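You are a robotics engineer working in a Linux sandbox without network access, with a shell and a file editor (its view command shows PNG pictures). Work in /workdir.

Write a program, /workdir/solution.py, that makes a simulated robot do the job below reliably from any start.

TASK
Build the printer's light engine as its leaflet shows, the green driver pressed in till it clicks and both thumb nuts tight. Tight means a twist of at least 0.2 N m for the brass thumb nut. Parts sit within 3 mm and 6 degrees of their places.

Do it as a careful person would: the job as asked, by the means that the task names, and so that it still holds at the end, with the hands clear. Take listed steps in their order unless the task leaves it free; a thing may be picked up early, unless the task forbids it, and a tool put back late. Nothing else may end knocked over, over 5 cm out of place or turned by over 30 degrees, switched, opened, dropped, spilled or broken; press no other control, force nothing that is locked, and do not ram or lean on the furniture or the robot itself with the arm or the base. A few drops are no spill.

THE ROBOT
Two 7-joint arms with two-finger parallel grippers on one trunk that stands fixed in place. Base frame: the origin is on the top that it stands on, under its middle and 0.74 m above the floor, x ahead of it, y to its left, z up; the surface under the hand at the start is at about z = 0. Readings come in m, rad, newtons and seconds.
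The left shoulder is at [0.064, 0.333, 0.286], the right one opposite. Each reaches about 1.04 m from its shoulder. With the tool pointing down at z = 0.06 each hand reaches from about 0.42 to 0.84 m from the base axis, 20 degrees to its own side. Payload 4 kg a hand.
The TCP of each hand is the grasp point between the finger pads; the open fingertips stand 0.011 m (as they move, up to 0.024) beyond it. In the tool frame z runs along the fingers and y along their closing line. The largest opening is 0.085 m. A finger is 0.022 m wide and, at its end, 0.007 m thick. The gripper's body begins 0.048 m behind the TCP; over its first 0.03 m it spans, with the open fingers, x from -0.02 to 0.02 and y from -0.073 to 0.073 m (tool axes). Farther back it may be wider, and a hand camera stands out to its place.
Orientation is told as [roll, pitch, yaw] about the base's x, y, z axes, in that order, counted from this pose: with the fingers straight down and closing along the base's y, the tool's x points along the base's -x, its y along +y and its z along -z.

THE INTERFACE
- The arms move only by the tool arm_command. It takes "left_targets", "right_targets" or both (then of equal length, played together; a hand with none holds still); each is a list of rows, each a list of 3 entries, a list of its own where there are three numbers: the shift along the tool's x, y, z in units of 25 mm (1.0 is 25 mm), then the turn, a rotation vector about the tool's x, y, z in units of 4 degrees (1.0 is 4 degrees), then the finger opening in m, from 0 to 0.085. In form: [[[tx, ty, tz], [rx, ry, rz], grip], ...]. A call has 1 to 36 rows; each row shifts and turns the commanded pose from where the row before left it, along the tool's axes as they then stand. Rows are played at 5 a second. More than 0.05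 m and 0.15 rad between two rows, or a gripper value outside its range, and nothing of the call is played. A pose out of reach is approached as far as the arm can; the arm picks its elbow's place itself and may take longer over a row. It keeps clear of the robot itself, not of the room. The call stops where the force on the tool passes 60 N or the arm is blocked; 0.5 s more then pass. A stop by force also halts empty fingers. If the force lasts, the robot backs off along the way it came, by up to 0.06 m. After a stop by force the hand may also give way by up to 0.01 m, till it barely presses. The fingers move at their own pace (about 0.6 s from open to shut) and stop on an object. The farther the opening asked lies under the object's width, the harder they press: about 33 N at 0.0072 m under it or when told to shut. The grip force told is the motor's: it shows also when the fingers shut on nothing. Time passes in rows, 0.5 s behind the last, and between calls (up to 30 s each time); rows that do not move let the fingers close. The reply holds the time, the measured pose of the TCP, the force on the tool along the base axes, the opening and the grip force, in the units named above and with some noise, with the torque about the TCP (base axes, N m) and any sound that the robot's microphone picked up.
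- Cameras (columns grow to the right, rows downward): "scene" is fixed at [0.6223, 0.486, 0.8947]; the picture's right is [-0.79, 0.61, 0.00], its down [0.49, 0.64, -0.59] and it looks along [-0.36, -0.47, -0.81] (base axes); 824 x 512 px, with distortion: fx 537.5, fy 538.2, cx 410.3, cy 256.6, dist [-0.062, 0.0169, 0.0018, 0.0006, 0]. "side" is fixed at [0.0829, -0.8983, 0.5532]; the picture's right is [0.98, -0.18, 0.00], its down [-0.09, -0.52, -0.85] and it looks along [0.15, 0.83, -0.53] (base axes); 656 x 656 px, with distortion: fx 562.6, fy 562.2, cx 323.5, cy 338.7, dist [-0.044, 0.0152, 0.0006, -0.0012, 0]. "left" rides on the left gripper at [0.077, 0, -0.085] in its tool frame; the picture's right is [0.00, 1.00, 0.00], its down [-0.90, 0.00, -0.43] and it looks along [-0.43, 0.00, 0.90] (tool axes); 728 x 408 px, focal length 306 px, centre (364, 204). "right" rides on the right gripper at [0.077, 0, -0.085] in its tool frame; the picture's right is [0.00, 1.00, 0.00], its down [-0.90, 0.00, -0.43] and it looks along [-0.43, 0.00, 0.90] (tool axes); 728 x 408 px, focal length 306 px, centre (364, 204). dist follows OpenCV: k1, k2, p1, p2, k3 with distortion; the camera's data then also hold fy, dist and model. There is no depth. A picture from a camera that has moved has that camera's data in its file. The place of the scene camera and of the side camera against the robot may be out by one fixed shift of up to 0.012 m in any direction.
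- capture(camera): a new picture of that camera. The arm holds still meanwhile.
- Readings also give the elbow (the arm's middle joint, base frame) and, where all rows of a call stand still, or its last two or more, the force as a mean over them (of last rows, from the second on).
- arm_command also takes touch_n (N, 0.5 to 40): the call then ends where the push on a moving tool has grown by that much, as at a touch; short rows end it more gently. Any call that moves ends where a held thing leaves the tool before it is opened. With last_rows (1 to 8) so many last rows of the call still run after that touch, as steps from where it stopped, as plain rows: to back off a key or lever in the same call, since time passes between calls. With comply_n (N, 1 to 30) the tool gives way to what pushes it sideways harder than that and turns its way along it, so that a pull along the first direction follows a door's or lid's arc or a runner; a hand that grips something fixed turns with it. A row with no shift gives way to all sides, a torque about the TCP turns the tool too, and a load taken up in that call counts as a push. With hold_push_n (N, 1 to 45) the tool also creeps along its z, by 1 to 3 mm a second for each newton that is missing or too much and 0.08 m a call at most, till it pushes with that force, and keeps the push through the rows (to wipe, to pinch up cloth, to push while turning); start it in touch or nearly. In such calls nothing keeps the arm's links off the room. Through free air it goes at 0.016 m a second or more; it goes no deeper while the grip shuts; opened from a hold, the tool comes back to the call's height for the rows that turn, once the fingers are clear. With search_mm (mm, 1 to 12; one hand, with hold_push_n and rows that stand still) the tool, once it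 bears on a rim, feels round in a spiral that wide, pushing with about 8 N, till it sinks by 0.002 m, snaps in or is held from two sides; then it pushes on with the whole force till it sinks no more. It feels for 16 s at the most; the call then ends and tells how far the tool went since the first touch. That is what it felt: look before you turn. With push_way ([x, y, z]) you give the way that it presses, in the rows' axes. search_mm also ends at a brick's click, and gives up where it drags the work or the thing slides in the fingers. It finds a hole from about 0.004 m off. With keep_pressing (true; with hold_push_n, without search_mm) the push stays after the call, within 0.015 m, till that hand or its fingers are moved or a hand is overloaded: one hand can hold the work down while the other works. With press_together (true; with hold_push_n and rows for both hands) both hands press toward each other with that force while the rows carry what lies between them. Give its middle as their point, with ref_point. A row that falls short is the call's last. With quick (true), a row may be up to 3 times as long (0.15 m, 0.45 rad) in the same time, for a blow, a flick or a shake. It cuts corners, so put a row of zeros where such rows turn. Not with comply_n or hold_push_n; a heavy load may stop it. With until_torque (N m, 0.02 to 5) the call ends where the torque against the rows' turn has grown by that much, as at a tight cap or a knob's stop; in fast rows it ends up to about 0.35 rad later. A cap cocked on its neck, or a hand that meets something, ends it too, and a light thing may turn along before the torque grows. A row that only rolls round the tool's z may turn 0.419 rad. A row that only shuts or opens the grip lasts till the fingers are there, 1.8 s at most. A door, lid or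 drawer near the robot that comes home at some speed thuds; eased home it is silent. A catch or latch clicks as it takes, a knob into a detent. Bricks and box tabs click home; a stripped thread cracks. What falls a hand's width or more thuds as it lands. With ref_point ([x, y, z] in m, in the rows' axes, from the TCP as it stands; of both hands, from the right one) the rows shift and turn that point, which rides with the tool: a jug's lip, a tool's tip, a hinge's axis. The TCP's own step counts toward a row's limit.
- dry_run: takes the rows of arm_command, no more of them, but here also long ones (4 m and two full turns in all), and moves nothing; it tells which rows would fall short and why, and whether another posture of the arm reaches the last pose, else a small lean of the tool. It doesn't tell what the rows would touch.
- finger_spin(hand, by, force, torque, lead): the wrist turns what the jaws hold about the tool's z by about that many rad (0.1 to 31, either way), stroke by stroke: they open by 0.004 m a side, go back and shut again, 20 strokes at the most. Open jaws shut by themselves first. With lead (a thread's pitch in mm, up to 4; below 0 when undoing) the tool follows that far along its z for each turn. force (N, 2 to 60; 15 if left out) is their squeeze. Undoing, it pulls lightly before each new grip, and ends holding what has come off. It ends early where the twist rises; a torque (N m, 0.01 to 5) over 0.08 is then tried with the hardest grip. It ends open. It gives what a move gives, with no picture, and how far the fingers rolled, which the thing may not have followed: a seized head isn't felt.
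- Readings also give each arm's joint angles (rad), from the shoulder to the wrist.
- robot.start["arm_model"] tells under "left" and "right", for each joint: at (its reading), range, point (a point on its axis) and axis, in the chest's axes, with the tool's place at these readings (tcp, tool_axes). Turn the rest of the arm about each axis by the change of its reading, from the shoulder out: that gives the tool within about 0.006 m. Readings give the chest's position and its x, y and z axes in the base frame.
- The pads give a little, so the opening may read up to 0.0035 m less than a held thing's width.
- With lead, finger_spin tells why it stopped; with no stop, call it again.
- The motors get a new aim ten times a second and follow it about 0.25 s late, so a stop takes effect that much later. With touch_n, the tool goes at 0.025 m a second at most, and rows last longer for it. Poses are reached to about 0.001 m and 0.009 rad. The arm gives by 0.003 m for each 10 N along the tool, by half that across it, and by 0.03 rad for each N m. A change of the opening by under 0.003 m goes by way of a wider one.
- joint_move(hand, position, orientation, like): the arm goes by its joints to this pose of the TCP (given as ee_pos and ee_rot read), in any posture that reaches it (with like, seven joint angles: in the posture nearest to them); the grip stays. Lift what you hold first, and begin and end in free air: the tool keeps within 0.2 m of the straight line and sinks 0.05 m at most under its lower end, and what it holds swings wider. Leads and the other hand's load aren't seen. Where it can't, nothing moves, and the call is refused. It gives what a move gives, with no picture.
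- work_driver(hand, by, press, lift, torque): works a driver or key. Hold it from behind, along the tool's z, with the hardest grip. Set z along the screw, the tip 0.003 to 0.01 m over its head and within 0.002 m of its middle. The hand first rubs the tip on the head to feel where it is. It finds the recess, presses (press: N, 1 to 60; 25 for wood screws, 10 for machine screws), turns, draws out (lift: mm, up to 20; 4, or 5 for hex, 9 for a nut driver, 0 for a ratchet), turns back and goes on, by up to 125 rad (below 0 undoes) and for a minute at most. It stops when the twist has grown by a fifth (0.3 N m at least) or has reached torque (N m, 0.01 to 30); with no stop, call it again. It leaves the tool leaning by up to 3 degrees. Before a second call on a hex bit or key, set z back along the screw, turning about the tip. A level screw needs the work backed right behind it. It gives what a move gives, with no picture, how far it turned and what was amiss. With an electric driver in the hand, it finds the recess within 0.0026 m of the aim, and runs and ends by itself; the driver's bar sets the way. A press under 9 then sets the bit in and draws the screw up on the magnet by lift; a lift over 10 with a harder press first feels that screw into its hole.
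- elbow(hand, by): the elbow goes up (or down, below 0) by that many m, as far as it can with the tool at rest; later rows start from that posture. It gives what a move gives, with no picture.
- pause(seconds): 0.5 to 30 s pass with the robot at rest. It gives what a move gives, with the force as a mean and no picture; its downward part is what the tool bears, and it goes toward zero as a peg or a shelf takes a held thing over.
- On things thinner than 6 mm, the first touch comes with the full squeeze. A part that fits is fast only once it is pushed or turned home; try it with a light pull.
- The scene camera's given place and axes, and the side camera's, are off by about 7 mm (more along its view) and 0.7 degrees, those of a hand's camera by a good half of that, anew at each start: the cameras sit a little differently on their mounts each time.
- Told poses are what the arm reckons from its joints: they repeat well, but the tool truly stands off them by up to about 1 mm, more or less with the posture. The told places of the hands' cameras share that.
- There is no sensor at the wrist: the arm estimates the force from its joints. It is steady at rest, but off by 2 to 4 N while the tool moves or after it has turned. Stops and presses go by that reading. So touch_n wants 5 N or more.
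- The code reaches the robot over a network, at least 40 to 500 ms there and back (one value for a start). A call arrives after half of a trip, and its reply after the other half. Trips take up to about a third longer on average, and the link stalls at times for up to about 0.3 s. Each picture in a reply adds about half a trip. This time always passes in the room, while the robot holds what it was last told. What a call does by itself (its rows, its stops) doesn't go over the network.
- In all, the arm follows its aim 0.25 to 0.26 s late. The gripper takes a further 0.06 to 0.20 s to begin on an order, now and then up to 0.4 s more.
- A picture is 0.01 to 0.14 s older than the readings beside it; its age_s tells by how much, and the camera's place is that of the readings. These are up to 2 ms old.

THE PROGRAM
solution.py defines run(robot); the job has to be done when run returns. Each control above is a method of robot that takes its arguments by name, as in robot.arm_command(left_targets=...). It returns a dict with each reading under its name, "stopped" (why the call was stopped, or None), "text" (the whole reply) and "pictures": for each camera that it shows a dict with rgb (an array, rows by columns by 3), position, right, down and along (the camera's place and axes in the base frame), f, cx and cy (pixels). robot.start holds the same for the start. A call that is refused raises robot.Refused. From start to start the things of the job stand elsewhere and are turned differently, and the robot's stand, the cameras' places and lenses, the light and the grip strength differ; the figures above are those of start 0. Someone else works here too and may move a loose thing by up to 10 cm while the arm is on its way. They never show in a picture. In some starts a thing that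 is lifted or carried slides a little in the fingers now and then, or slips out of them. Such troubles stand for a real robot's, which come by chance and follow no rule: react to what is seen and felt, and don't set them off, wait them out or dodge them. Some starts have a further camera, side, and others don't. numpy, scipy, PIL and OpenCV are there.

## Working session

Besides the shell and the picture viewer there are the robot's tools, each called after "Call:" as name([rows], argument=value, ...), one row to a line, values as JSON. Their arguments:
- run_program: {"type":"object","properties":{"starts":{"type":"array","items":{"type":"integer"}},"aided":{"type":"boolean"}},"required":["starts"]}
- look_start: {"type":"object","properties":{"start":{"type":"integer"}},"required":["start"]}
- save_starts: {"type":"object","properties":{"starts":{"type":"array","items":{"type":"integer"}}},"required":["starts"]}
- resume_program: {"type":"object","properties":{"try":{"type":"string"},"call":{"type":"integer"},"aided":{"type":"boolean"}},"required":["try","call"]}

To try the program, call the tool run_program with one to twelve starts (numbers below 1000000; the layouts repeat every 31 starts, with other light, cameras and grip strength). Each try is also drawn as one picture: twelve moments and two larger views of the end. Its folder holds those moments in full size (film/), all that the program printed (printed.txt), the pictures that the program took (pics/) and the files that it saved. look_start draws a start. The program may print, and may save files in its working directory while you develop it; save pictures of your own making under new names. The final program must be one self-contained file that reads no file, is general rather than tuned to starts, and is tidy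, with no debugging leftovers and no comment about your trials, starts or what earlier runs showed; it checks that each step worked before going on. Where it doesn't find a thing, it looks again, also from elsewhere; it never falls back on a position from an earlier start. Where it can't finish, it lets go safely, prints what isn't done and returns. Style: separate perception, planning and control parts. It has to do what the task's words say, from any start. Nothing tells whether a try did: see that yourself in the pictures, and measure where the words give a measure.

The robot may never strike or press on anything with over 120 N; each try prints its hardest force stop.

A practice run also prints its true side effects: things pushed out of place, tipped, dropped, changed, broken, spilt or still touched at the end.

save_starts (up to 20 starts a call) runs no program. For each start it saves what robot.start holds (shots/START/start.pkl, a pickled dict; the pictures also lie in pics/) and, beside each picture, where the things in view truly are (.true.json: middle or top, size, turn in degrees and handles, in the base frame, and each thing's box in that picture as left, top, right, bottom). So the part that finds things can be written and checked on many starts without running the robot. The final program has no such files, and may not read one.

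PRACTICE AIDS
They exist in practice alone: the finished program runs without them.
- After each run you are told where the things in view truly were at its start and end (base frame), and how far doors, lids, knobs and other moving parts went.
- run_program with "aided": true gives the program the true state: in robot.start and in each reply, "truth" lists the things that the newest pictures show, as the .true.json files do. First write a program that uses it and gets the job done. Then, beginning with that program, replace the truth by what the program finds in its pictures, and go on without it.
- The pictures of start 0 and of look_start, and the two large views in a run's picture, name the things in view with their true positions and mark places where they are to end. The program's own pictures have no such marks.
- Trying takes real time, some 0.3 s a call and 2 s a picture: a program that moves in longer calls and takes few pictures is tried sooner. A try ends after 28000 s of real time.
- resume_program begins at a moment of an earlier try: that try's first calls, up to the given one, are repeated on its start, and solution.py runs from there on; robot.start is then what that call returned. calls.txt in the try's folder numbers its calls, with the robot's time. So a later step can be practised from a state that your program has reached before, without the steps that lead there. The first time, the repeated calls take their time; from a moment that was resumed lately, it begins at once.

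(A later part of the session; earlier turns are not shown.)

```bash
cd /workdir && ls src dev && wc -l src/*.py && cat dev/mk.sh && cat dev/wrap.py && cat src/00_head.py
```

```text
dev:
a1.py
a10.py
a11.py
a12.py
a13.py
a14.py
a15.py
a16.py
a2.py
a3.py
a4.py
a5.py
a6.py
a7.py
a8.py
a9.py
b1.py
b2.py
ba0.py
base0.py
cams.py
core0.py
dims.py
dims2.py
ed.py
fake.py
layouts.py
lib.py
load0.py
mk.sh
p1.py
pics.py
scene0.pkl
scene1.pkl
scene11.pkl
scene14.pkl
scene15.pkl
scene16.pkl
scene17.pkl
scene2.pkl
scene3.pkl
scene5.pkl
scene8.pkl
scene9.pkl
sheet.py
show.sh
slides.py
stats.py
t_chain.py
wrap.py
x1.py
x2.py
x3.py
x4.py
x5.py
x6.py
x7.py
x_base.py
x_vis.py

src:
00_head.py
10_shape.py
15_things.py
20_fit.py
22_table.py
24_find.py
26_scene.py
28_track.py
30_chain.py
32_room.py
34_plan.py
40_arm.py
42_crew.py
44_carry.py
46_build.py
  116 src/00_head.py
  120 src/10_shape.py
  139 src/15_things.py
  161 src/20_fit.py
   78 src/22_table.py
  138 src/24_find.py
  114 src/26_scene.py
   54 src/28_track.py
   67 src/30_chain.py
  154 src/32_room.py
  169 src/34_plan.py
   93 src/40_arm.py
   83 src/42_crew.py
  127 src/44_carry.py
  129 src/46_build.py
 1742 total
#!/bin/bash
cd /workdir; cat src/*.py "$@" > solution.py; python3 -m pyflakes solution.py 2>/dev/null; python3 -c "import ast;ast.parse(open('solution.py').read())"; wc -l solution.py


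# ---- dev logging ----
import pickle, time, traceback, sys
np.set_printoptions(precision=3, suppress=True, linewidth=250)
_LOG = open('log.txt', 'w', buffering=1); _REC = open('rec.pkl', 'wb'); _S = dict(n=0, t=0, b=None, c=None, truth=[])
def _six(T): return np.r_[T[:3, 3] / MM, turn_of(T) / DEG].round(1)
def _log(*a): print(*a, file=_LOG)
def _rec(*a): pickle.dump(a, _REC); _REC.flush()
def _state():
    b, c = _S['b'], _S['c']
    return dict(things=[(t.kind.name, t.place, t.seat) for t in b.scene.things], cams={h: (a.camera.error, a.camera.offset) for h, a in b.crew.arms.items()},
                held=None if c is None or c.held is None else (c.kind.name, c.held), todo=len(b.to_do))
class _Spy:
    def __init__(s, r): s._r = r; s.start = r.start; s.Refused = r.Refused
    def __getattr__(s, name):
        f = getattr(s._r, name)
        def g(**k):
            h = k.get('hand') or k.get('camera') or ('left' if 'left_targets' in k else 'right' if 'right_targets' in k else _S['b'].crew.arm.hand)
            try: r = f(**k)
            except s.Refused as e: _log('REFUSED', name, e); raise
            _S['n'] += 1
            if name == 'capture':
                _S['truth'] = r.get('truth', [])
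                _rec('look', _S['n'], h, _S['b'].crew.arms[h].width if h in HANDS else 0, {a: b for a, b in r['pictures'][h].items() if a != 'rgb'}, _state(), _S['truth']); _log(_S['n'], 'look', h)
            elif name != 'dry_run':
                _S['t'] = r['time_s']
                ex = [l for l in r['text'].split('\n') if not l.startswith(('left_', 'right_', 'time_s', 'chest', 'stopped')) and 'joints allow' not in l]
                _log(_S['n'], r['time_s'], h[0], name[:9], ','.join(a[:5] for a in k if a in ('touch_n', 'hold_push_n', 'search_mm')), (np.array(r[h + '_ee_pos']) / MM).round(1), 'F', r[h + '_ft_force'], 'w', r[h + '_grip_width'],
                     *(['q', np.round(r[h + '_joint angles'], 2)] if name in ('pause', 'finger_spin') else []), (r['stopped'] or '')[:110], ex or '')
            return r
        return g
def _spy(owner, name, show):
    f = owner[name] if isinstance(owner, dict) else getattr(owner, name)
    def g(*a, **k):
        t = time.process_time(); r = f(*a, **k)
        try: m = show(r, *a, **k)
        except Exception as e: m = 'spy error %r' % e
        if m is not None: _log('   ', name, m, '(%.1fs)' % (time.process_time() - t))
        return r
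    if isinstance(owner, dict): owner[name] = g
    else: setattr(owner, name, g)
def _true(kind, P):
    key = kind.name.split()[-1]
    T = [t for t in _S['truth'] if key == t['name'].split()[-1] or key == 'driver' and key in t['name']]
    if not T: return ''
    t = min(T, key=lambda t: np.linalg.norm(t['centre'] - P[:3, 3])); c = apply(P, (0, 0, t['size'][2] / 2))
    return 'TRUE d%s yaw%.0f tilt%s' % (((t['centre'] - c) / MM).round(1), 0 if kind.round else wrap(t['yaw'] - heading(P) / DEG, 180), t['tilt'])
_G = globals()
_spy(_G, 'find_near', lambda r, v, k, P, *a: '%s %s a%.2f c%.2f %s' % (k.name, _six(inverse(P) @ r[0]), r[1], colour_match(v, k, r[0], a[0]), _true(k, r[0])))
_spy(_G, 'find_again', lambda r, v, s, t, *a: 'NONE' if r is None else 'MOVED %s' % _six(inverse(t.place) @ r) if distance(r, t.place) > .008 else None)
_spy(_G, 'find_held', lambda r, v, k, h, *a: '%s a%.2f %s' % (_six(r @ _S['c'].grip.frame), agreement([(v, k.shape, v.tool @ r, [])]), _true(k, v.tool @ r)))
def _seated(r, v, s, t, g):
    P, a = fit(v, t.kind.shape, g, [2 * MM] * 3 + [.03, .03, 0 if t.kind.round else .03], s.solids(t)); return '%s %s %s a%.2f %s' % (t.kind.name, r, _six(inverse(g) @ P), a, _true(t.kind, g))
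_spy(_G, 'is_seated', _seated)
_spy(Planner, 'toward', lambda r, *a: 'NO PLAN' if r.hand is None else '===== %s %s cost %.1f lean %.0f w%.0f op%.0f %s from %s' % (r.thing.kind.name, r.hand, r.cost, r.grip.lean / DEG, r.grip.width / MM, r.taking.opening / MM, 'seat' if r.to_seat else 'STAGE', _six(r.thing.place)))
_spy(Carry, '__init__', lambda r, c, *a: _S.update(c=c))
_spy(Builder, '__init__', lambda r, b, *a: _S.update(b=b))
_spy(Carry, '_height_over', lambda r, c, g: _six(inverse(g) @ c.arm.tool @ c.held))
for _m in ('survey', 'search'): _spy(Crew, _m, lambda r, c, *a, **k: (_rec('survey', _S['n'], c.scene.terrain.height, _state()), len(c.scene.things))[1])
_spy(Survey, 'is_sure', lambda r, s: '%s %s' % (r, [(t.kind.name.split()[-1], len(g), round(float(s.weight(g)), 2)) for t, g in s.groups()]))
_spy(Trouble, '__init__', lambda r, e, *a: '!!!!! %s' % (a,))
_run = run
def run(robot):
    t = time.time(); _rec('start', robot.start)
    try: _run(_Spy(robot))
    except Exception: print(traceback.format_exc()[-700:]); _log(traceback.format_exc())
    print('calls', _S['n'], 'sim', _S['t'], 'real %.0f cpu %.0f' % (time.time() - t, time.process_time()))
"""Builds the printer's light engine as its leaflet shows.

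The file has five parts: geometry, shapes, perception, planning and control.
Lengths are in m, angles in rad, and poses are 4 x 4 matrices in the base frame.
"""
import collections
import dataclasses
import functools
import itertools

import cv2
import numpy as np
from scipy import ndimage
from scipy.optimize import least_squares
from scipy.spatial import ConvexHull, distance_matrix
from scipy.spatial.transform import Rotation

MM = 0.001
DEG = np.pi / 180
HANDS = ("left", "right")


# =============================================================================
# GEOMETRY
# =============================================================================

def pose(x=0.0, y=0.0, z=0.0, yaw=0.0):
    c, s = np.cos(yaw), np.sin(yaw)
    return np.array([[c, -s, 0, x], [s, c, 0, y], [0, 0, 1, z], [0, 0, 0, 1.0]])


def twist(shift=(0, 0, 0), turn=(0, 0, 0)):
    """The pose made of a shift and a rotation vector."""
    frame = np.eye(4)
    frame[:3, :3] = cv2.Rodrigues(np.array(turn, float))[0]
    frame[:3, 3] = shift
    return frame


def inverse(frame):
    back = np.eye(4)
    back[:3, :3] = frame[:3, :3].T
    back[:3, 3] = -frame[:3, :3].T @ frame[:3, 3]
    return back


def apply(frame, points):
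    return np.asarray(points, float) @ frame[:3, :3].T + frame[:3, 3]


def raised(frame, height):
    return pose(z=height) @ frame


def heading(frame):
    return np.arctan2(frame[1, 0], frame[0, 0])


def flattened(frame):
    """The same pose, but upright on the table."""
    return pose(frame[0, 3], frame[1, 3], 0, heading(frame))


def tilt(frame):
    return np.arccos(np.clip(frame[2, 2], -1, 1))


def turn_of(frame):
    return Rotation.from_matrix(frame[:3, :3]).as_rotvec()


def distance(first, second):
    return np.linalg.norm(first[:3, 3] - second[:3, 3])


def angle_between(first, second):
    return np.linalg.norm(turn_of(inverse(first) @ second))


def wrap(angle, period=2 * np.pi):
    return (angle + period / 2) % period - period / 2


def unit(vectors):
    return vectors / np.maximum(np.linalg.norm(vectors, axis=-1, keepdims=True), 1e-12)


def lattice(*ranges):
    return np.stack(np.meshgrid(*ranges), axis=-1).reshape(-1, len(ranges))


def prism_distance(beside, above):
    """The distance from an upright solid, given how far beside it and how far above it a point is."""
    return (np.hypot(np.maximum(beside, 0), np.maximum(above, 0))
            + np.minimum(np.maximum(beside, above), 0))


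def beads(start, end, radius):
    """Balls, as rows of x, y, z and radius, that fill a rod."""
    count = int(np.ceil(np.linalg.norm(np.subtract(end, start)) / (0.7 * radius))) + 1
    return np.c_[np.linspace(start, end, count), np.full(count, radius)]


def moved_balls(frame, balls):
    return np.c_[apply(frame, balls[:, :3]), balls[:, 3]]


TOOL_DOWN = np.diag([-1.0, 1.0, -1.0, 1.0])


def told_tool(reading, hand):
    frame = twist(reading[hand + "_ee_pos"])
    frame[:3, :3] = Rotation.from_euler("xyz", reading[hand + "_ee_rot"]).as_matrix()
    return frame @ TOOL_DOWN
```

```bash
cd /workdir && cat src/10_shape.py src/15_things.py
```

```text
# =============================================================================
# SHAPES
# =============================================================================

class Shape:
    """A rigid thing as boxes and upright cylinders, with the edges that a camera sees of it.

    The building methods take millimetres.
    """

    def __init__(self, spacing=2.5):
        self.spacing = spacing
        self.points = np.zeros((0, 3))
        self.tangents = np.zeros((0, 3))
        self.boxes = []
        self.cylinders = []

    def _add(self, points, tangents):
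        self.points = np.vstack([self.points, points * MM])
        self.tangents = np.vstack([self.tangents, unit(tangents)])
        return self

    def line(self, start, end):
        start, span = np.array(start, float), np.subtract(end, start)
        count = max(1, int(np.linalg.norm(span) / self.spacing))
        along = (np.arange(count)[:, None] + 0.75) / (count + 0.5)
        return self._add(start + along * span, np.tile(span, (count, 1)))

    def rectangle(self, x, y, z, length, width):
        corners = [(x + i * length / 2, y + j * width / 2, z)
                   for i, j in ((1, 1), (-1, 1), (-1, -1), (1, -1))]
        for start, end in zip(corners, corners[1:] + corners[:1]):
            self.line(start, end)
        return self

    def circle(self, x, y, z, diameter):
        count = max(12, int(1.5 * np.pi * diameter / self.spacing))
        angles = np.arange(count) * 2 * np.pi / count
        c, s = np.cos(angles), np.sin(angles)
        return self._add(np.c_[x + diameter / 2 * c, y + diameter / 2 * s, z + 0 * c],
                         np.c_[-s, c, 0 * c])

    def solid(self, x, y, bottom, top, length, width):
        """A box that hides what is behind it, but whose edges aren't used."""
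        self.boxes.append(np.array([[x - length / 2, y - width / 2, bottom],
                                    [x + length / 2, y + width / 2, top]]) * MM)
        return self

    def cage(self, x, y, bottom, top, length, width):
        """The twelve edges of a box."""
        for i, j in itertools.product((-0.5, 0.5), repeat=2):
            self.line((x + i * length, y + j * width, bottom), (x + i * length, y + j * width, top))
        return self.rectangle(x, y, bottom, length, width).rectangle(x, y, top, length, width)

    def box(self, *measures):
        return self.solid(*measures).cage(*measures)

    def walls(self, x, y, bottom, top, length, width, wall):
        """Four walls round an open well."""
        for side in (-0.5, 0.5):
            self.solid(x + side * (length - wall), y, bottom, top, wall, width)
            self.solid(x, y + side * (width - wall), bottom, top, length, wall)
        return self.cage(x, y, bottom, top, length, width)

    def cylinder(self, x, y, bottom, top, diameter):
        self.cylinders.append(np.array([x, y, bottom, top, diameter / 2]) * MM)
        return self

    def radius(self):
        return np.linalg.norm(self.points, axis=1).max()

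    def edges(self, eye):
        """Points and tangents of all edges, with the cylinders' outlines as seen from the eye."""
        points, tangents = [self.points], [self.tangents]
        for x, y, bottom, top, radius in self.cylinders:
            distance = np.hypot(eye[0] - x, eye[1] - y)
            if distance < 1.5 * radius:
                continue
            heights = np.arange(bottom + 1.5 * MM, top - MM, self.spacing * MM)
            for side in (-1, 1):
                angle = np.arctan2(eye[1] - y, eye[0] - x) + side * np.arccos(radius / distance)
                points.append(np.c_[0 * heights + x + radius * np.cos(angle),
                                    0 * heights + y + radius * np.sin(angle), heights])
                tangents.append(np.tile([0.0, 0.0, 1.0], (len(heights), 1)))
        return np.vstack(points), np.vstack(tangents)

    def hides(self, points, eye, margin):
        """Which points the solids, grown by the margin, hide from the eye."""
        rays = eye - points
        rays[np.abs(rays) < 1e-9] = 1e-9
        hidden = np.zeros(len(points), bool)
        for low, high in self.boxes:
            first, second = (low - margin - points) / rays, (high + margin - points) / rays
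            enter = np.minimum(first, second).max(axis=1)
            leave = np.maximum(first, second).min(axis=1)
            hidden |= np.maximum(enter, 0) < np.minimum(leave, 1)
        for x, y, bottom, top, radius in self.cylinders:
            offset = points[:, :2] - (x, y)
            square = (rays[:, :2] ** 2).sum(axis=1)
            nearest = -(offset * rays[:, :2]).sum(axis=1) / square
            half = np.sqrt(np.maximum(
                nearest ** 2 - ((offset ** 2).sum(axis=1) - (radius + margin) ** 2) / square, 0))
            first = (bottom - margin - points[:, 2]) / rays[:, 2]
            second = (top + margin - points[:, 2]) / rays[:, 2]
            enter = np.maximum(nearest - half, np.minimum(first, second))
            leave = np.minimum(nearest + half, np.maximum(first, second))
            hidden |= np.maximum(enter, 0) < np.minimum(leave, 1)
        return hidden

    def distance(self, points):
        """How far each point is from the nearest solid."""
        distances = []
        for low, high in self.boxes:
            beyond = np.maximum(low - points, points - high)
            distances.append(prism_distance(prism_distance(beyond[:, 0], beyond[:, 1]), beyond[:, 2]))
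        for x, y, bottom, top, radius in self.cylinders:
            distances.append(prism_distance(np.hypot(points[:, 0] - x, points[:, 1] - y) - radius,
                                            np.maximum(bottom - points[:, 2], points[:, 2] - top)))
        return np.min(distances, axis=0)

def fingertip(width):
    """How far the fingertips stand beyond the TCP at this opening."""
    return np.sqrt(0.0575 ** 2 - (width / 2 - 0.0057) ** 2) - 0.033


def finger_shape(width):
    shape, tip, half = Shape(), fingertip(width) / MM, width / 2 / MM
    for side in (-1, 1):
        shape.solid(0, side * (half + 3.7), tip - 37.5, tip, 22, 7.4)
        shape.solid(0, side * (half + 11), tip - 45, tip - 3, 15, 9)
        shape.solid(0, side * (half + 9), tip - 70, tip - 36, 30, 18)
        shape.solid(0, side * (half + 28), tip - 70, tip - 42, 30, 30)
    return shape.solid(0, 0, -80, -36, 40, 146)


def pad_shape():
    """The edges of the fully opened pads."""
    shape = Shape(1)
    for side in (-1, 1):
        for x, y in ((-11, 42.8), (11, 42.8), (11, 49.4)):
            shape.line((x, side * y, -26), (x, side * y, 6.7))
        shape.line((-7, side * 42.7, 10.9), (7, side * 42.7, 10.9))
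        shape.line((10, side * 43.9, 9), (10, side * 49, 9))
        shape.line((11, side * 44.2, -26.5), (11, side * 49.5, -26.5))
    return shape


def sink_shape():
    shape = Shape()
    shape.solid(0, 0, 0, 6, 220, 194).rectangle(0, 0, 6, 220.1, 194)
    shape.solid(0, 0, 0, 34, 215.1, 109.7).rectangle(0, 0, 34, 215.1, 109.7)
    for side in (-1, 1):
        shape.cylinder(side * 64, 28, 34, 53, 5).cylinder(side * 64, -28, 34, 53, 5)
        shape.cylinder(side * 94, 0, 34, 88, 6)
    shape.walls(0, -78, 6, 18, 52.8, 24.8, 1.5).rectangle(0, -78, 16.7, 46.6, 18.6)
    shape.walls(0, 79.4, 6, 16.8, 67.9, 32.6, 1.5).rectangle(0, 79.4, 15.5, 62, 26.4)
    return shape.rectangle(-68, -78, 6.2, 50.2, 24.1)


def bar_shape():
    shape = Shape(2).box(0, 0, 0, 8.3, 142, 31.8).rectangle(0, 0, 8.5, 116.7, 28.2)
    for x in (-42, 0, 42):
        shape.rectangle(x, 0, 9.2, 10.2, 10.2)
    return shape.circle(-64, 0, 8.3, 6).circle(64, 0, 8.3, 6)


def holder_shape():
    shape = Shape(2).box(0, 0, 0, 10, 142, 36)
    for x in (-42, 0, 42):
        shape.circle(x, 0, 10, 28.65)
    return shape.circle(-64, 0, 10, 5.6).circle(64, 0, 10, 5.6)


def lens_shape():
    shape = Shape(1.5).cylinder(0, 0, 2.9, 23.8, 28)
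    return shape.circle(0, 0, 2.9, 28).circle(0, 0, 23.8, 28.1).circle(0, 0, 23.8, 24.9)


def fan_shape():
    return Shape(2).box(0, 0, 0.6, 60, 59.5, 24.7)


def driver_shape():
    shape = Shape(2).box(0, 0, 2, 41.1, 46, 18)
    for side in (-9, 9):
        label = [(-20.1, side, 16.9), (20.1, side, 16.9), (20.1, side, 37.1), (-20.1, side, 37.1)]
        for start, end in zip(label, label[1:] + label[:1]):
            shape.line(start, end)
    return shape


def hood_shape():
    shape = Shape(3).walls(0, 0, 0, 44.6, 154.3, 104.1, 2.7).solid(0, 0, 4.8, 44.8, 150, 3)
    shape.rectangle(0, 0, 44.6, 148.8, 98.6).rectangle(0, 0, 0.2, 148.8, 98.6)
    for side in (-1, 1):
        for z in (4.8, 44.8):
            shape.line((-72, side * 1.5, z), (72, side * 1.5, z))
        shape.solid(side * 92.5, 0, 38, 44.8, 31, 27.7).circle(side * 94, 0, 44.8, 7.4)
        for z in (38, 44.8):
            shape.line((side * 108, -13.85, z), (side * 108, 13.85, z))
            for y in (-13.85, 13.85):
                shape.line((side * 78, y, z), (side * 108, y, z))
    return shape


def nut_shape():
    shape = Shape(1.5).cylinder(0, 0, 4.5, 15.2, 26.5)
    return shape.circle(0, 0, 4.5, 26.5).circle(0, 0, 15.2, 26.5).circle(0, 0, 15.2, 5.9)


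@dataclasses.dataclass(eq=False)
class Kind:
    """What the leaflet and the parts themselves tell of one kind of part.

    All parts but the heat sink look and fit the same after half a turn.
    """

    name: str
    shape: Shape
    top: float            # the height of its top face
    spots: np.ndarray     # points that show its colour
    colour: tuple         # the least and the most of its shade against the table's
    seats: tuple = ()     # its places on the heat sink
    holds: tuple = ()     # ways to hold it: turn in degrees; width, fingertip height and offset in mm
    hover: float = 0.0    # the height over its seat at which it is still free
    proud: float = 0.0    # and at which it rests till it is pressed or screwed home
    round: bool = False


def seats(xs, ys, z):
    return tuple(pose(x * MM, y * MM, z * MM) for y in ys for x in xs)


WHITE = (0.15, -0.04, -0.1), (0.9, 0.07, 0.04)
BLACK = (-1.8, -0.06, -0.09), (-0.25, 0.08, 0.08)
VIOLET = (-0.3, -0.02, 0.14), (0.45, 0.1, 0.35)
GREEN = (-0.5, -0.9, -0.6), (0.4, -0.25, -0.15)
BRASS = (-0.7, 0.0, -1.3), (0.9, 0.35, -0.25)

PADS = pad_shape()
ROBOT_FEET = (Shape().cylinder(60, 330, 0, 200, 96).cylinder(60, -330, 0, 200, 96)
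              .cylinder(0, 0, 0, 95, 96).solid(-24, 0, 90, 120, 192, 68))
SINK = Kind("heat sink", sink_shape(), 0.034, lattice((-80, -40, 0, 40, 80), (-51, 0, 51), [34]) * MM, WHITE)
BAR = Kind("lamp bar", bar_shape(), 0.0085, lattice((-54, -21, 21, 54), (-8, 0, 8), [8]) * MM, WHITE,
           seats([0], (28, -28), 34), [(0, 32, 2, x) for x in (0, 25, -25)], hover=0.023)
HOLDER = Kind("lens holder", holder_shape(), 0.01, lattice((-60, -21, 21, 60), (-11, 11), [10]) * MM, BLACK,
              seats([0], (28, -28), 43), [(0, 36, 2, x) for x in (0, 25, -25)], hover=0.015)
LENS = Kind("lens", lens_shape(), 0.024, lattice((-5, 0, 5), (-5, 0, 5), [26]) * MM, VIOLET,
            seats((0, -42, 42), (28, -28), 43.7), [(0, 28, 12, 0)], hover=0.014, round=True)
FAN = Kind("fan", fan_shape(), 0.06, lattice((-20, 0, 20), [0], (25, 40, 55)) * MM, BLACK,
           seats([0], [79.5], 6), [(0, 25, 40, 0), (90, 59.5, 40, 0)], hover=0.015)
DRIVER = Kind("driver", driver_shape(), 0.041, lattice((-16, -8, 0, 8, 16), (-3, 3), [39]) * MM, GREEN,
              seats([0], [-78], 6), [(90, 46, 22, 0), (0, 18, 29, 0)], hover=0.016, proud=0.004)
HOOD = Kind("hood", hood_shape(), 0.045, lattice((-102, -83, 83, 102), (-8, 0, 8), [44]) * MM, BLACK,
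            seats([0], [0], 34), [(0, 3, 30, -21), (0, 3, 30, 21)], hover=0.020)
NUT = Kind("thumb nut", nut_shape(), 0.015, lattice((-7, -5, 5, 7), (-5, 5), [14]) * MM, BRASS,
           seats((94, -94), [0], 79), [(0, 26.5, 4, 0)], hover=0.012, proud=0.007, round=True)
STEPS = (BAR, HOLDER, LENS, FAN, DRIVER, HOOD, NUT)
```

```bash
cd /workdir && cat src/40_arm.py src/42_crew.py
```

```text
# =============================================================================
# CONTROL
# =============================================================================

class Trouble(Exception):
    """A step did not work."""


class Arm:
    """One arm with its gripper and camera."""

    def __init__(self, robot, hand):
        self.robot, self.hand = robot, hand
        self.chain, self.camera = Chain(robot.start, hand), Camera(robot.start, hand)
        self.opening = 0.085
        self.tool = self.joints = self.width = None
        self._note(robot.start)

    def _note(self, reply):
        self.tool = told_tool(reply, self.hand)
        self.joints = np.array(reply[self.hand + "_joint angles"])
        self.width = reply[self.hand + "_grip_width"]
        return reply

    def _call(self, control, **arguments):
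        try:
            return self._note(control(**arguments))
        except self.robot.Refused as refusal:
            raise Trouble(f"the robot refused a move ({refusal})") from refusal

    def view(self, reply):
        return View(self.camera, reply["pictures"][self.hand], self.width)

    def look(self):
        view = self.view(self.robot.capture(camera=self.hand))
        self.tool = view.tool
        return view

    def follow(self, route):
        """Goes through the postures by the joints, and comes to rest."""
        for posture in route:
            for joints in joint_steps(self.joints, posture, 1.1):
                aim = self.chain.tool(joints)
                angles = Rotation.from_matrix((aim @ TOOL_DOWN)[:3, :3]).as_euler("xyz")
                stopped = self._call(self.robot.joint_move, hand=self.hand, position=aim[:3, 3].tolist(),
                                     orientation=angles.tolist(), like=joints.tolist())["stopped"]
                if stopped:
                    raise Trouble(f"the arm stopped on its way ({stopped})")
        self._call(self.robot.pause, seconds=0.5)

    def _play(self, goal, step, still=0, **options):
        """Plays the rows of a straight way to the goal, then rows that stand still."""
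        change = inverse(self.tool) @ goal
        shift, turn = change[:3, 3], turn_of(change)
        count = min(int(max(np.linalg.norm(shift) / step, np.linalg.norm(turn) / 0.14)) + 1, 36 - still)
        rows = [[(apply(twist(turn=-turn * i / count), shift) / count / 0.025).tolist(),
                 (turn / count / (4 * DEG)).tolist(), self.opening] for i in range(count)]
        rows += [[[0, 0, 0], [0, 0, 0], self.opening]] * still
        return self._call(self.robot.arm_command, **{self.hand + "_targets": rows}, **options)

    def move(self, goal, step=0.02):
        """Goes straight through free air."""
        stopped = self._play(goal, step, still=1)["stopped"]
        if stopped or distance(self.tool, goal) > 0.01:
            raise Trouble(f"the hand didn't get there ({stopped or 'out of reach'})")

    def feel(self, goal, step=2 * MM):
        """Goes slowly toward the goal, and stops at a touch."""
        self._play(goal, step, touch_n=10)

    def press(self, force, rows, **options):
        """Presses straight down, and returns the reply's text."""
        down = (-self.tool[2, :3]).tolist()
        return self._play(self.tool, MM, rows, hold_push_n=force, push_way=down, **options)["text"]

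    def set_fingers(self, opening):
        self.opening = float(np.clip(opening, 0, 0.085))
        self._play(self.tool, MM)

    def holds(self, width):
        """Whether the fingers are shut on something this wide."""
        return self.opening < width and self.width > MM and abs(self.width - width) < 4 * MM

    def spin(self, angle, torque):
        """Screws the nut between the fingers on. Tells how far they rolled and whether it's tight."""
        reply = self._call(self.robot.finger_spin, hand=self.hand, by=angle, force=15, torque=torque, lead=1)
        self.opening = self.width
        tight = "torque asked for" in (reply["stopped"] or "")
        if reply["stopped"] and not tight:
            raise Trouble(f"the nut didn't turn ({reply['stopped']})")
        return reply["fingers rolled"], tight


class Crew:
    """The two arms. One works at a time, while the other is parked."""

    def __init__(self, robot, scene):
        self.scene = scene
        self.arms = {hand: Arm(robot, hand) for hand in HANDS}
        self.arm = self.arms["left"]
        self.parked = set()

    def _other(self, hand):
        return self.arms[HANDS[hand == HANDS[0]]]

    def room(self, hand, *left_out, once_parked=False):
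        other = self._other(hand)
        joints = parking(other.joints) if once_parked and other not in self.parked else other.joints
        return Room(self.arms[hand].chain, self.scene.terrain, self.scene.solids(*left_out),
                    arm_balls(other.chain, joints))

    def use(self, hand):
        """Makes this hand the working one."""
        other = self._other(hand)
        if other not in self.parked:
            self.arm = other
            self.travel(parking(other.joints))
        self.arm, self.parked = self.arms[hand], {other}
        return self.arm

    def travel(self, joints, load=None):
        arm = self.arm
        route = None if joints is None else self.room(arm.hand).route(arm.joints, joints, round(arm.width, 3), load)
        if route is None:
            raise Trouble("no way is clear for the arm")
        arm.follow(route)

    def go_above(self, tool, load=None):
        self.travel(self.arm.chain.posture(self.room(self.arm.hand).above(tool)), load)

    def rise(self, tool):
        """Goes up to the pose above this one, first of all straight up."""
        above = self.room(self.arm.hand).above(tool)
        if distance(above, raised(tool, LIFT)) > MM:
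            self.arm.move(raised(tool, NEAR))
        self.arm.move(above)

    def _views_from(self, table):
        """Takes a picture from each of these lookouts that a hand can get to."""
        for hand in sorted(HANDS, key=lambda hand: hand != self.arm.hand):
            arm = self.use(hand)
            for joints in lookouts(arm.chain, table):
                room, opening = self.room(hand), round(arm.width, 3)
                roomy = min(room.gaps(joints, opening, hand_balls(opening)[0])) > 0.02
                route = roomy and room.route(arm.joints, joints, opening)
                if route:
                    arm.follow(route)
                    yield arm.look()

    def survey(self, start):
        """Finds the things of the job, and calibrates the cameras on the way."""
        survey = Survey(self.scene)
        open_views = [arm.view(start) for arm in self.arms.values()]
        for view in open_views:
            find_pads(view)
            survey.add(view)
        for table in (LOOKOUTS, FURTHER_LOOKOUTS):
            for view in self._views_from(table):
                survey.add(view)
            survey.calibrate(open_views)
            if survey.is_sure():
                break
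        survey.conclude()

    def search(self):
        """Looks for what the scene lacks, first from where the hand is, then from elsewhere."""
        survey = Survey(self.scene)
        self.arm.set_fingers(0.085)
        for view in itertools.chain([self.arm.look()], self._views_from(LOOKOUTS),
                                    self._views_from(FURTHER_LOOKOUTS)):
            survey.add(view)
            if survey.is_sure():
                break
        survey.conclude()
```

```bash
cd /workdir && cat src/44_carry.py src/46_build.py
```

```text
class Carry:
    """Carries out one transfer. While the thing is in the hand, it isn't part of the scene."""

    def __init__(self, crew, transfer):
        self.crew, self.scene, self.transfer = crew, crew.scene, transfer
        self.thing, self.kind, self.grip = transfer.thing, transfer.thing.kind, transfer.grip
        self.arm = crew.use(transfer.hand)
        self.held = None      # the thing's pose in the tool frame
        self.source = None    # and the pose that it was taken from

    def approach(self):
        """Goes over the thing and looks. Tells whether the plan still holds."""
        planned = self.thing.place
        self.crew.go_above(planned @ self.transfer.taking.turn @ self.grip.frame)
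        self._sight_thing()
        return distance(self.thing.place, planned) < 8 * MM and angle_between(self.thing.place, planned) < 6 * DEG

    def _sight_thing(self):
        found = find_again(self.arm.look(), self.scene, self.thing)
        if found is None:
            self.scene.lose(self.thing)
            raise Trouble(f"the {self.kind.name} isn't where it was")
        turn = 0 if self.kind.round else wrap(heading(found) - heading(self.thing.place), np.pi)
        self.thing.place = pose(found[0, 3], found[1, 3], 0, heading(self.thing.place) + turn)

    def take(self):
        arm, taking = self.arm, self.transfer.taking
        arm.opening = taking.opening
        arm.move(raised(self.thing.place @ taking.turn @ self.grip.frame, NEAR))
        self._sight_thing()
        self.source = self.thing.place @ taking.turn
        tool = self.source @ self.grip.frame
        if distance(arm.tool, raised(tool, NEAR)) > 5 * MM:
            raise Trouble(f"the {self.kind.name} has moved")
        arm.feel(tool, 5 * MM)
        if distance(arm.tool, tool) > 3 * MM:
            raise Trouble(f"the fingers met something on their way down to the {self.kind.name}")
        arm.set_fingers(self.grip.width - 8 * MM)
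        if not arm.holds(self.grip.width):
            raise Trouble(f"the fingers didn't get the {self.kind.name}")
        self.held = inverse(self.grip.frame)
        self.scene.things.remove(self.thing)
        self.crew.rise(tool)

    def _look(self):
        """Finds the thing in the hand anew, and returns the view."""
        if not self.arm.holds(self.grip.width):
            raise Trouble(f"the {self.kind.name} slipped out of the fingers")
        view = self.arm.look()
        self.held = find_held(view, self.kind, self.held)
        return view

    def _bring_over(self, goal, screwing=False):
        """Carries the thing to above the goal, and tells which way round it is to go there."""
        stance = putting_stance(self.crew.room(self.arm.hand), self.kind, self.grip, goal, screwing)
        if stance.turn is None:
            raise Trouble(f"the hand can't bring the {self.kind.name} to its place")
        self.crew.go_above(goal @ stance.turn @ self.grip.frame, moved_balls(self.held, outline_balls(self.kind)))
        return stance.turn

    def _sight_sink(self):
        """Finds the thing in the hand and the heat sink in one picture."""
        view = self._look()
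        found = find_again(view, self.scene, self.scene.sink, [(self.kind.shape, view.tool @ self.held)])
        if found is None:
            raise Trouble("the heat sink isn't where it was")
        self.scene.move_sink(flattened(found))
        return found

    def _height_over(self, goal):
        return (inverse(goal) @ self.arm.tool @ self.held)[2, 3]

    def _line_up(self, seat):
        """Brings the thing to just over its seat, by sight, and returns its goal."""
        goal = self.scene.sink.place @ seat
        for spare in (4 * MM, 0, 0, 0):
            self.arm.move(raised(goal, self.kind.hover + spare) @ inverse(self.held))
            goal = self._sight_sink() @ seat
            miss = inverse(goal) @ self.arm.tool @ self.held
            if np.hypot(*miss[:2, 3]) > 0.015:
                raise Trouble("the heat sink has moved")
            if np.hypot(*miss[:2, 3]) < 0.4 * MM and abs(heading(miss)) * self.kind.shape.radius < 0.4 * MM:
                break
        return goal

    def insert(self, seat):
        """Brings the thing into its seat, and keeps hold of it. Returns its pose on the heat sink."""
        for _ in range(3):
            planned = self.scene.sink.place
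            turned = seat @ self._bring_over(planned @ seat, self.kind is NUT)
            if distance(self._sight_sink() @ seat, planned @ seat) < 8 * MM:
                break
        deep_enough = self.kind.proud + 2 * MM
        for attempt in range(3):
            goal = self._line_up(turned)
            self.arm.feel(raised(goal, self.kind.proud - 4 * MM) @ inverse(self.held))
            if attempt and self._height_over(goal) > deep_enough:
                self.arm.press(10, 3, search_mm=3)
            self._look()
            if self._height_over(goal) < deep_enough:
                return turned
        raise Trouble(f"the {self.kind.name} doesn't go into its seat")

    def click_in(self):
        if not any("snap" in self.arm.press(force, 10) for force in (20, 28)):
            raise Trouble(f"the {self.kind.name} didn't click")

    def let_go(self, seat=None):
        """Opens the fingers and goes up. The thing is part of the scene again."""
        tool = self.arm.tool
        self.arm.set_fingers(self.grip.width + LEAVE_SLACK)
        self.thing.place = flattened(tool @ self.held) if seat is None else self.scene.sink.place @ seat
        self.thing.seat, self.held = seat, None
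        self.scene.things.append(self.thing)
        self.arm.move(raised(tool, NEAR), 0.01)
        view = self.arm.look()
        self.crew.rise(tool)
        return view

    def set_down(self, spot):
        goal = spot @ self._bring_over(spot)
        self._look()
        self.arm.move(raised(goal, 0.012) @ inverse(self.held))
        self.arm.feel(raised(goal, -2 * MM) @ inverse(self.held))
        self.let_go()


RUN_ON = 25          # how far a thumb nut is screwed on before the other one is, in rad
TIGHT = 0.35         # the twist that the nuts get, in N m


class Builder:
    """Goes through the leaflet's steps."""

    def __init__(self, robot):
        self.start = robot.start
        self.scene = Scene(robot.start)
        self.crew = Crew(robot, self.scene)
        self.setbacks = collections.Counter()
        self.to_do = [(f"put a {kind.name} in its place", functools.partial(self.place, kind, seat))
                      for kind in STEPS for seat in kind.seats]
        self.to_do += [("tighten a thumb nut", functools.partial(self.tighten, index)) for index in (1, 0, 1)]

    def build(self):
        self.crew.survey(self.start)
        while self.to_do:
            self.persist(self.to_do[0][1])
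            del self.to_do[0]

    def persist(self, step):
        """Tries a step till it tells that it's done."""
        for _ in range(8):
            try:
                if step():
                    return
            except Trouble as trouble:
                print(f"Trouble: {trouble}.")
                self.back_off()
        raise Trouble("a step failed again and again")

    def back_off(self):
        arm = self.crew.arm
        arm.set_fingers(max(arm.opening, arm.width + LEAVE_SLACK))
        arm.feel(raised(arm.tool, max(0.2 - arm.tool[2, 3], 0)), 0.01)

    def planner(self):
        return Planner(self.scene, functools.partial(self.crew.room, once_parked=True),
                       self.crew.arm.hand, self.setbacks)

    def loose(self, kind):
        return [thing for thing in self.scene.of(kind) if thing.seat is None]

    def place(self, kind, seat):
        if self.scene.lacking(SINK) or self.scene.lacking(kind):
            self.crew.search()
        if self.scene.lacking(SINK) or not self.loose(kind):
            raise Trouble(f"the heat sink or a {kind.name} isn't to be seen")
        transfer = self.planner().toward(self.loose(kind), self.scene.sink.place @ seat)
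        if transfer.hand is None:
            raise Trouble(f"no hand can bring a {kind.name} to its place")
        carry = Carry(self.crew, transfer)
        try:
            if not carry.approach():
                return False
            carry.take()
            if not transfer.to_seat:
                carry.set_down(transfer.goal)
                return False
            turned = carry.insert(seat)
            if kind is DRIVER:
                carry.click_in()
            if kind is NUT:
                self.screw(RUN_ON)
                seat = inverse(self.scene.sink.place) @ carry.arm.tool @ carry.held
                seat = pose(turned[0, 3], turned[1, 3], seat[2, 3])
            view = carry.let_go(seat)
            sink = find_again(view, self.scene, self.scene.sink)
            if sink is None or not is_seated(view, self.scene, transfer.thing, sink @ seat):
                print(f"the {kind.name} doesn't look seated")
            return True
        except Trouble:
            self.setbacks[transfer.thing, transfer.hand, transfer.grip] += 1
            if carry.held is not None and carry.arm.holds(transfer.grip.width):
                carry.arm.feel(raised(carry.arm.tool, max(0.2 - carry.arm.tool[2, 3], 0)), 0.01)
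                carry.set_down(carry.source)
            raise

    def screw(self, angle, *nut):
        """Screws the nut between the fingers on, stroke by stroke. Tells whether it has come tight."""
        arm = self.crew.arm
        first = arm.tool
        stroke = max(free_stroke(self.crew.room(arm.hand, *nut), first)[0], 0.4)
        for count in range(int(angle / stroke) + 1):
            if count:
                arm.move(arm.tool @ pose(yaw=-heading(inverse(first) @ arm.tool)))
            if arm.spin(stroke, TIGHT)[1]:
                return True
        return False

    def tighten(self, index):
        nut = self.scene.of(NUT)[index]
        hand, stance = self.planner().tightening(nut)
        if stance.turn is None:
            raise Trouble("no hand can get at the thumb nut")
        arm, grip = self.crew.use(hand), stance.turn @ grips(NUT)[0].frame
        planned = nut.place
        self.crew.go_above(planned @ grip)
        sink = find_again(arm.look(), self.scene, self.scene.sink)
        if sink is None:
            raise Trouble("the heat sink isn't where it was")
        self.scene.move_sink(flattened(sink))
        if distance(nut.place, planned) > 8 * MM:
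            return False
        arm.opening = grips(NUT)[0].width + PICK_SLACK
        arm.move(raised(nut.place @ grip, 0.02))
        place, agreed = find_near(arm.look(), NUT, nut.place, self.scene.solids(nut), 3 * MM)
        tool = twist(place[:3, 3] - nut.place[:3, 3]) @ nut.place @ grip
        arm.feel(tool, 5 * MM)
        if agreed < 0.3 or distance(arm.tool, tool) > 3 * MM:
            raise Trouble("the fingers didn't get round the thumb nut")
        tight = self.screw(45, nut)
        nut.seat = raised(nut.seat, arm.tool[2, 3] - tool[2, 3])
        self.scene.move_sink(self.scene.sink.place)
        self.crew.rise(arm.tool)
        return tight


def run(robot):
    builder = Builder(robot)
    try:
        builder.build()
        print("The light engine is built.")
    except Trouble as trouble:
        print(f"Giving up: {trouble}. Not done:", "; ".join(dict(builder.to_do)) + ".")
```

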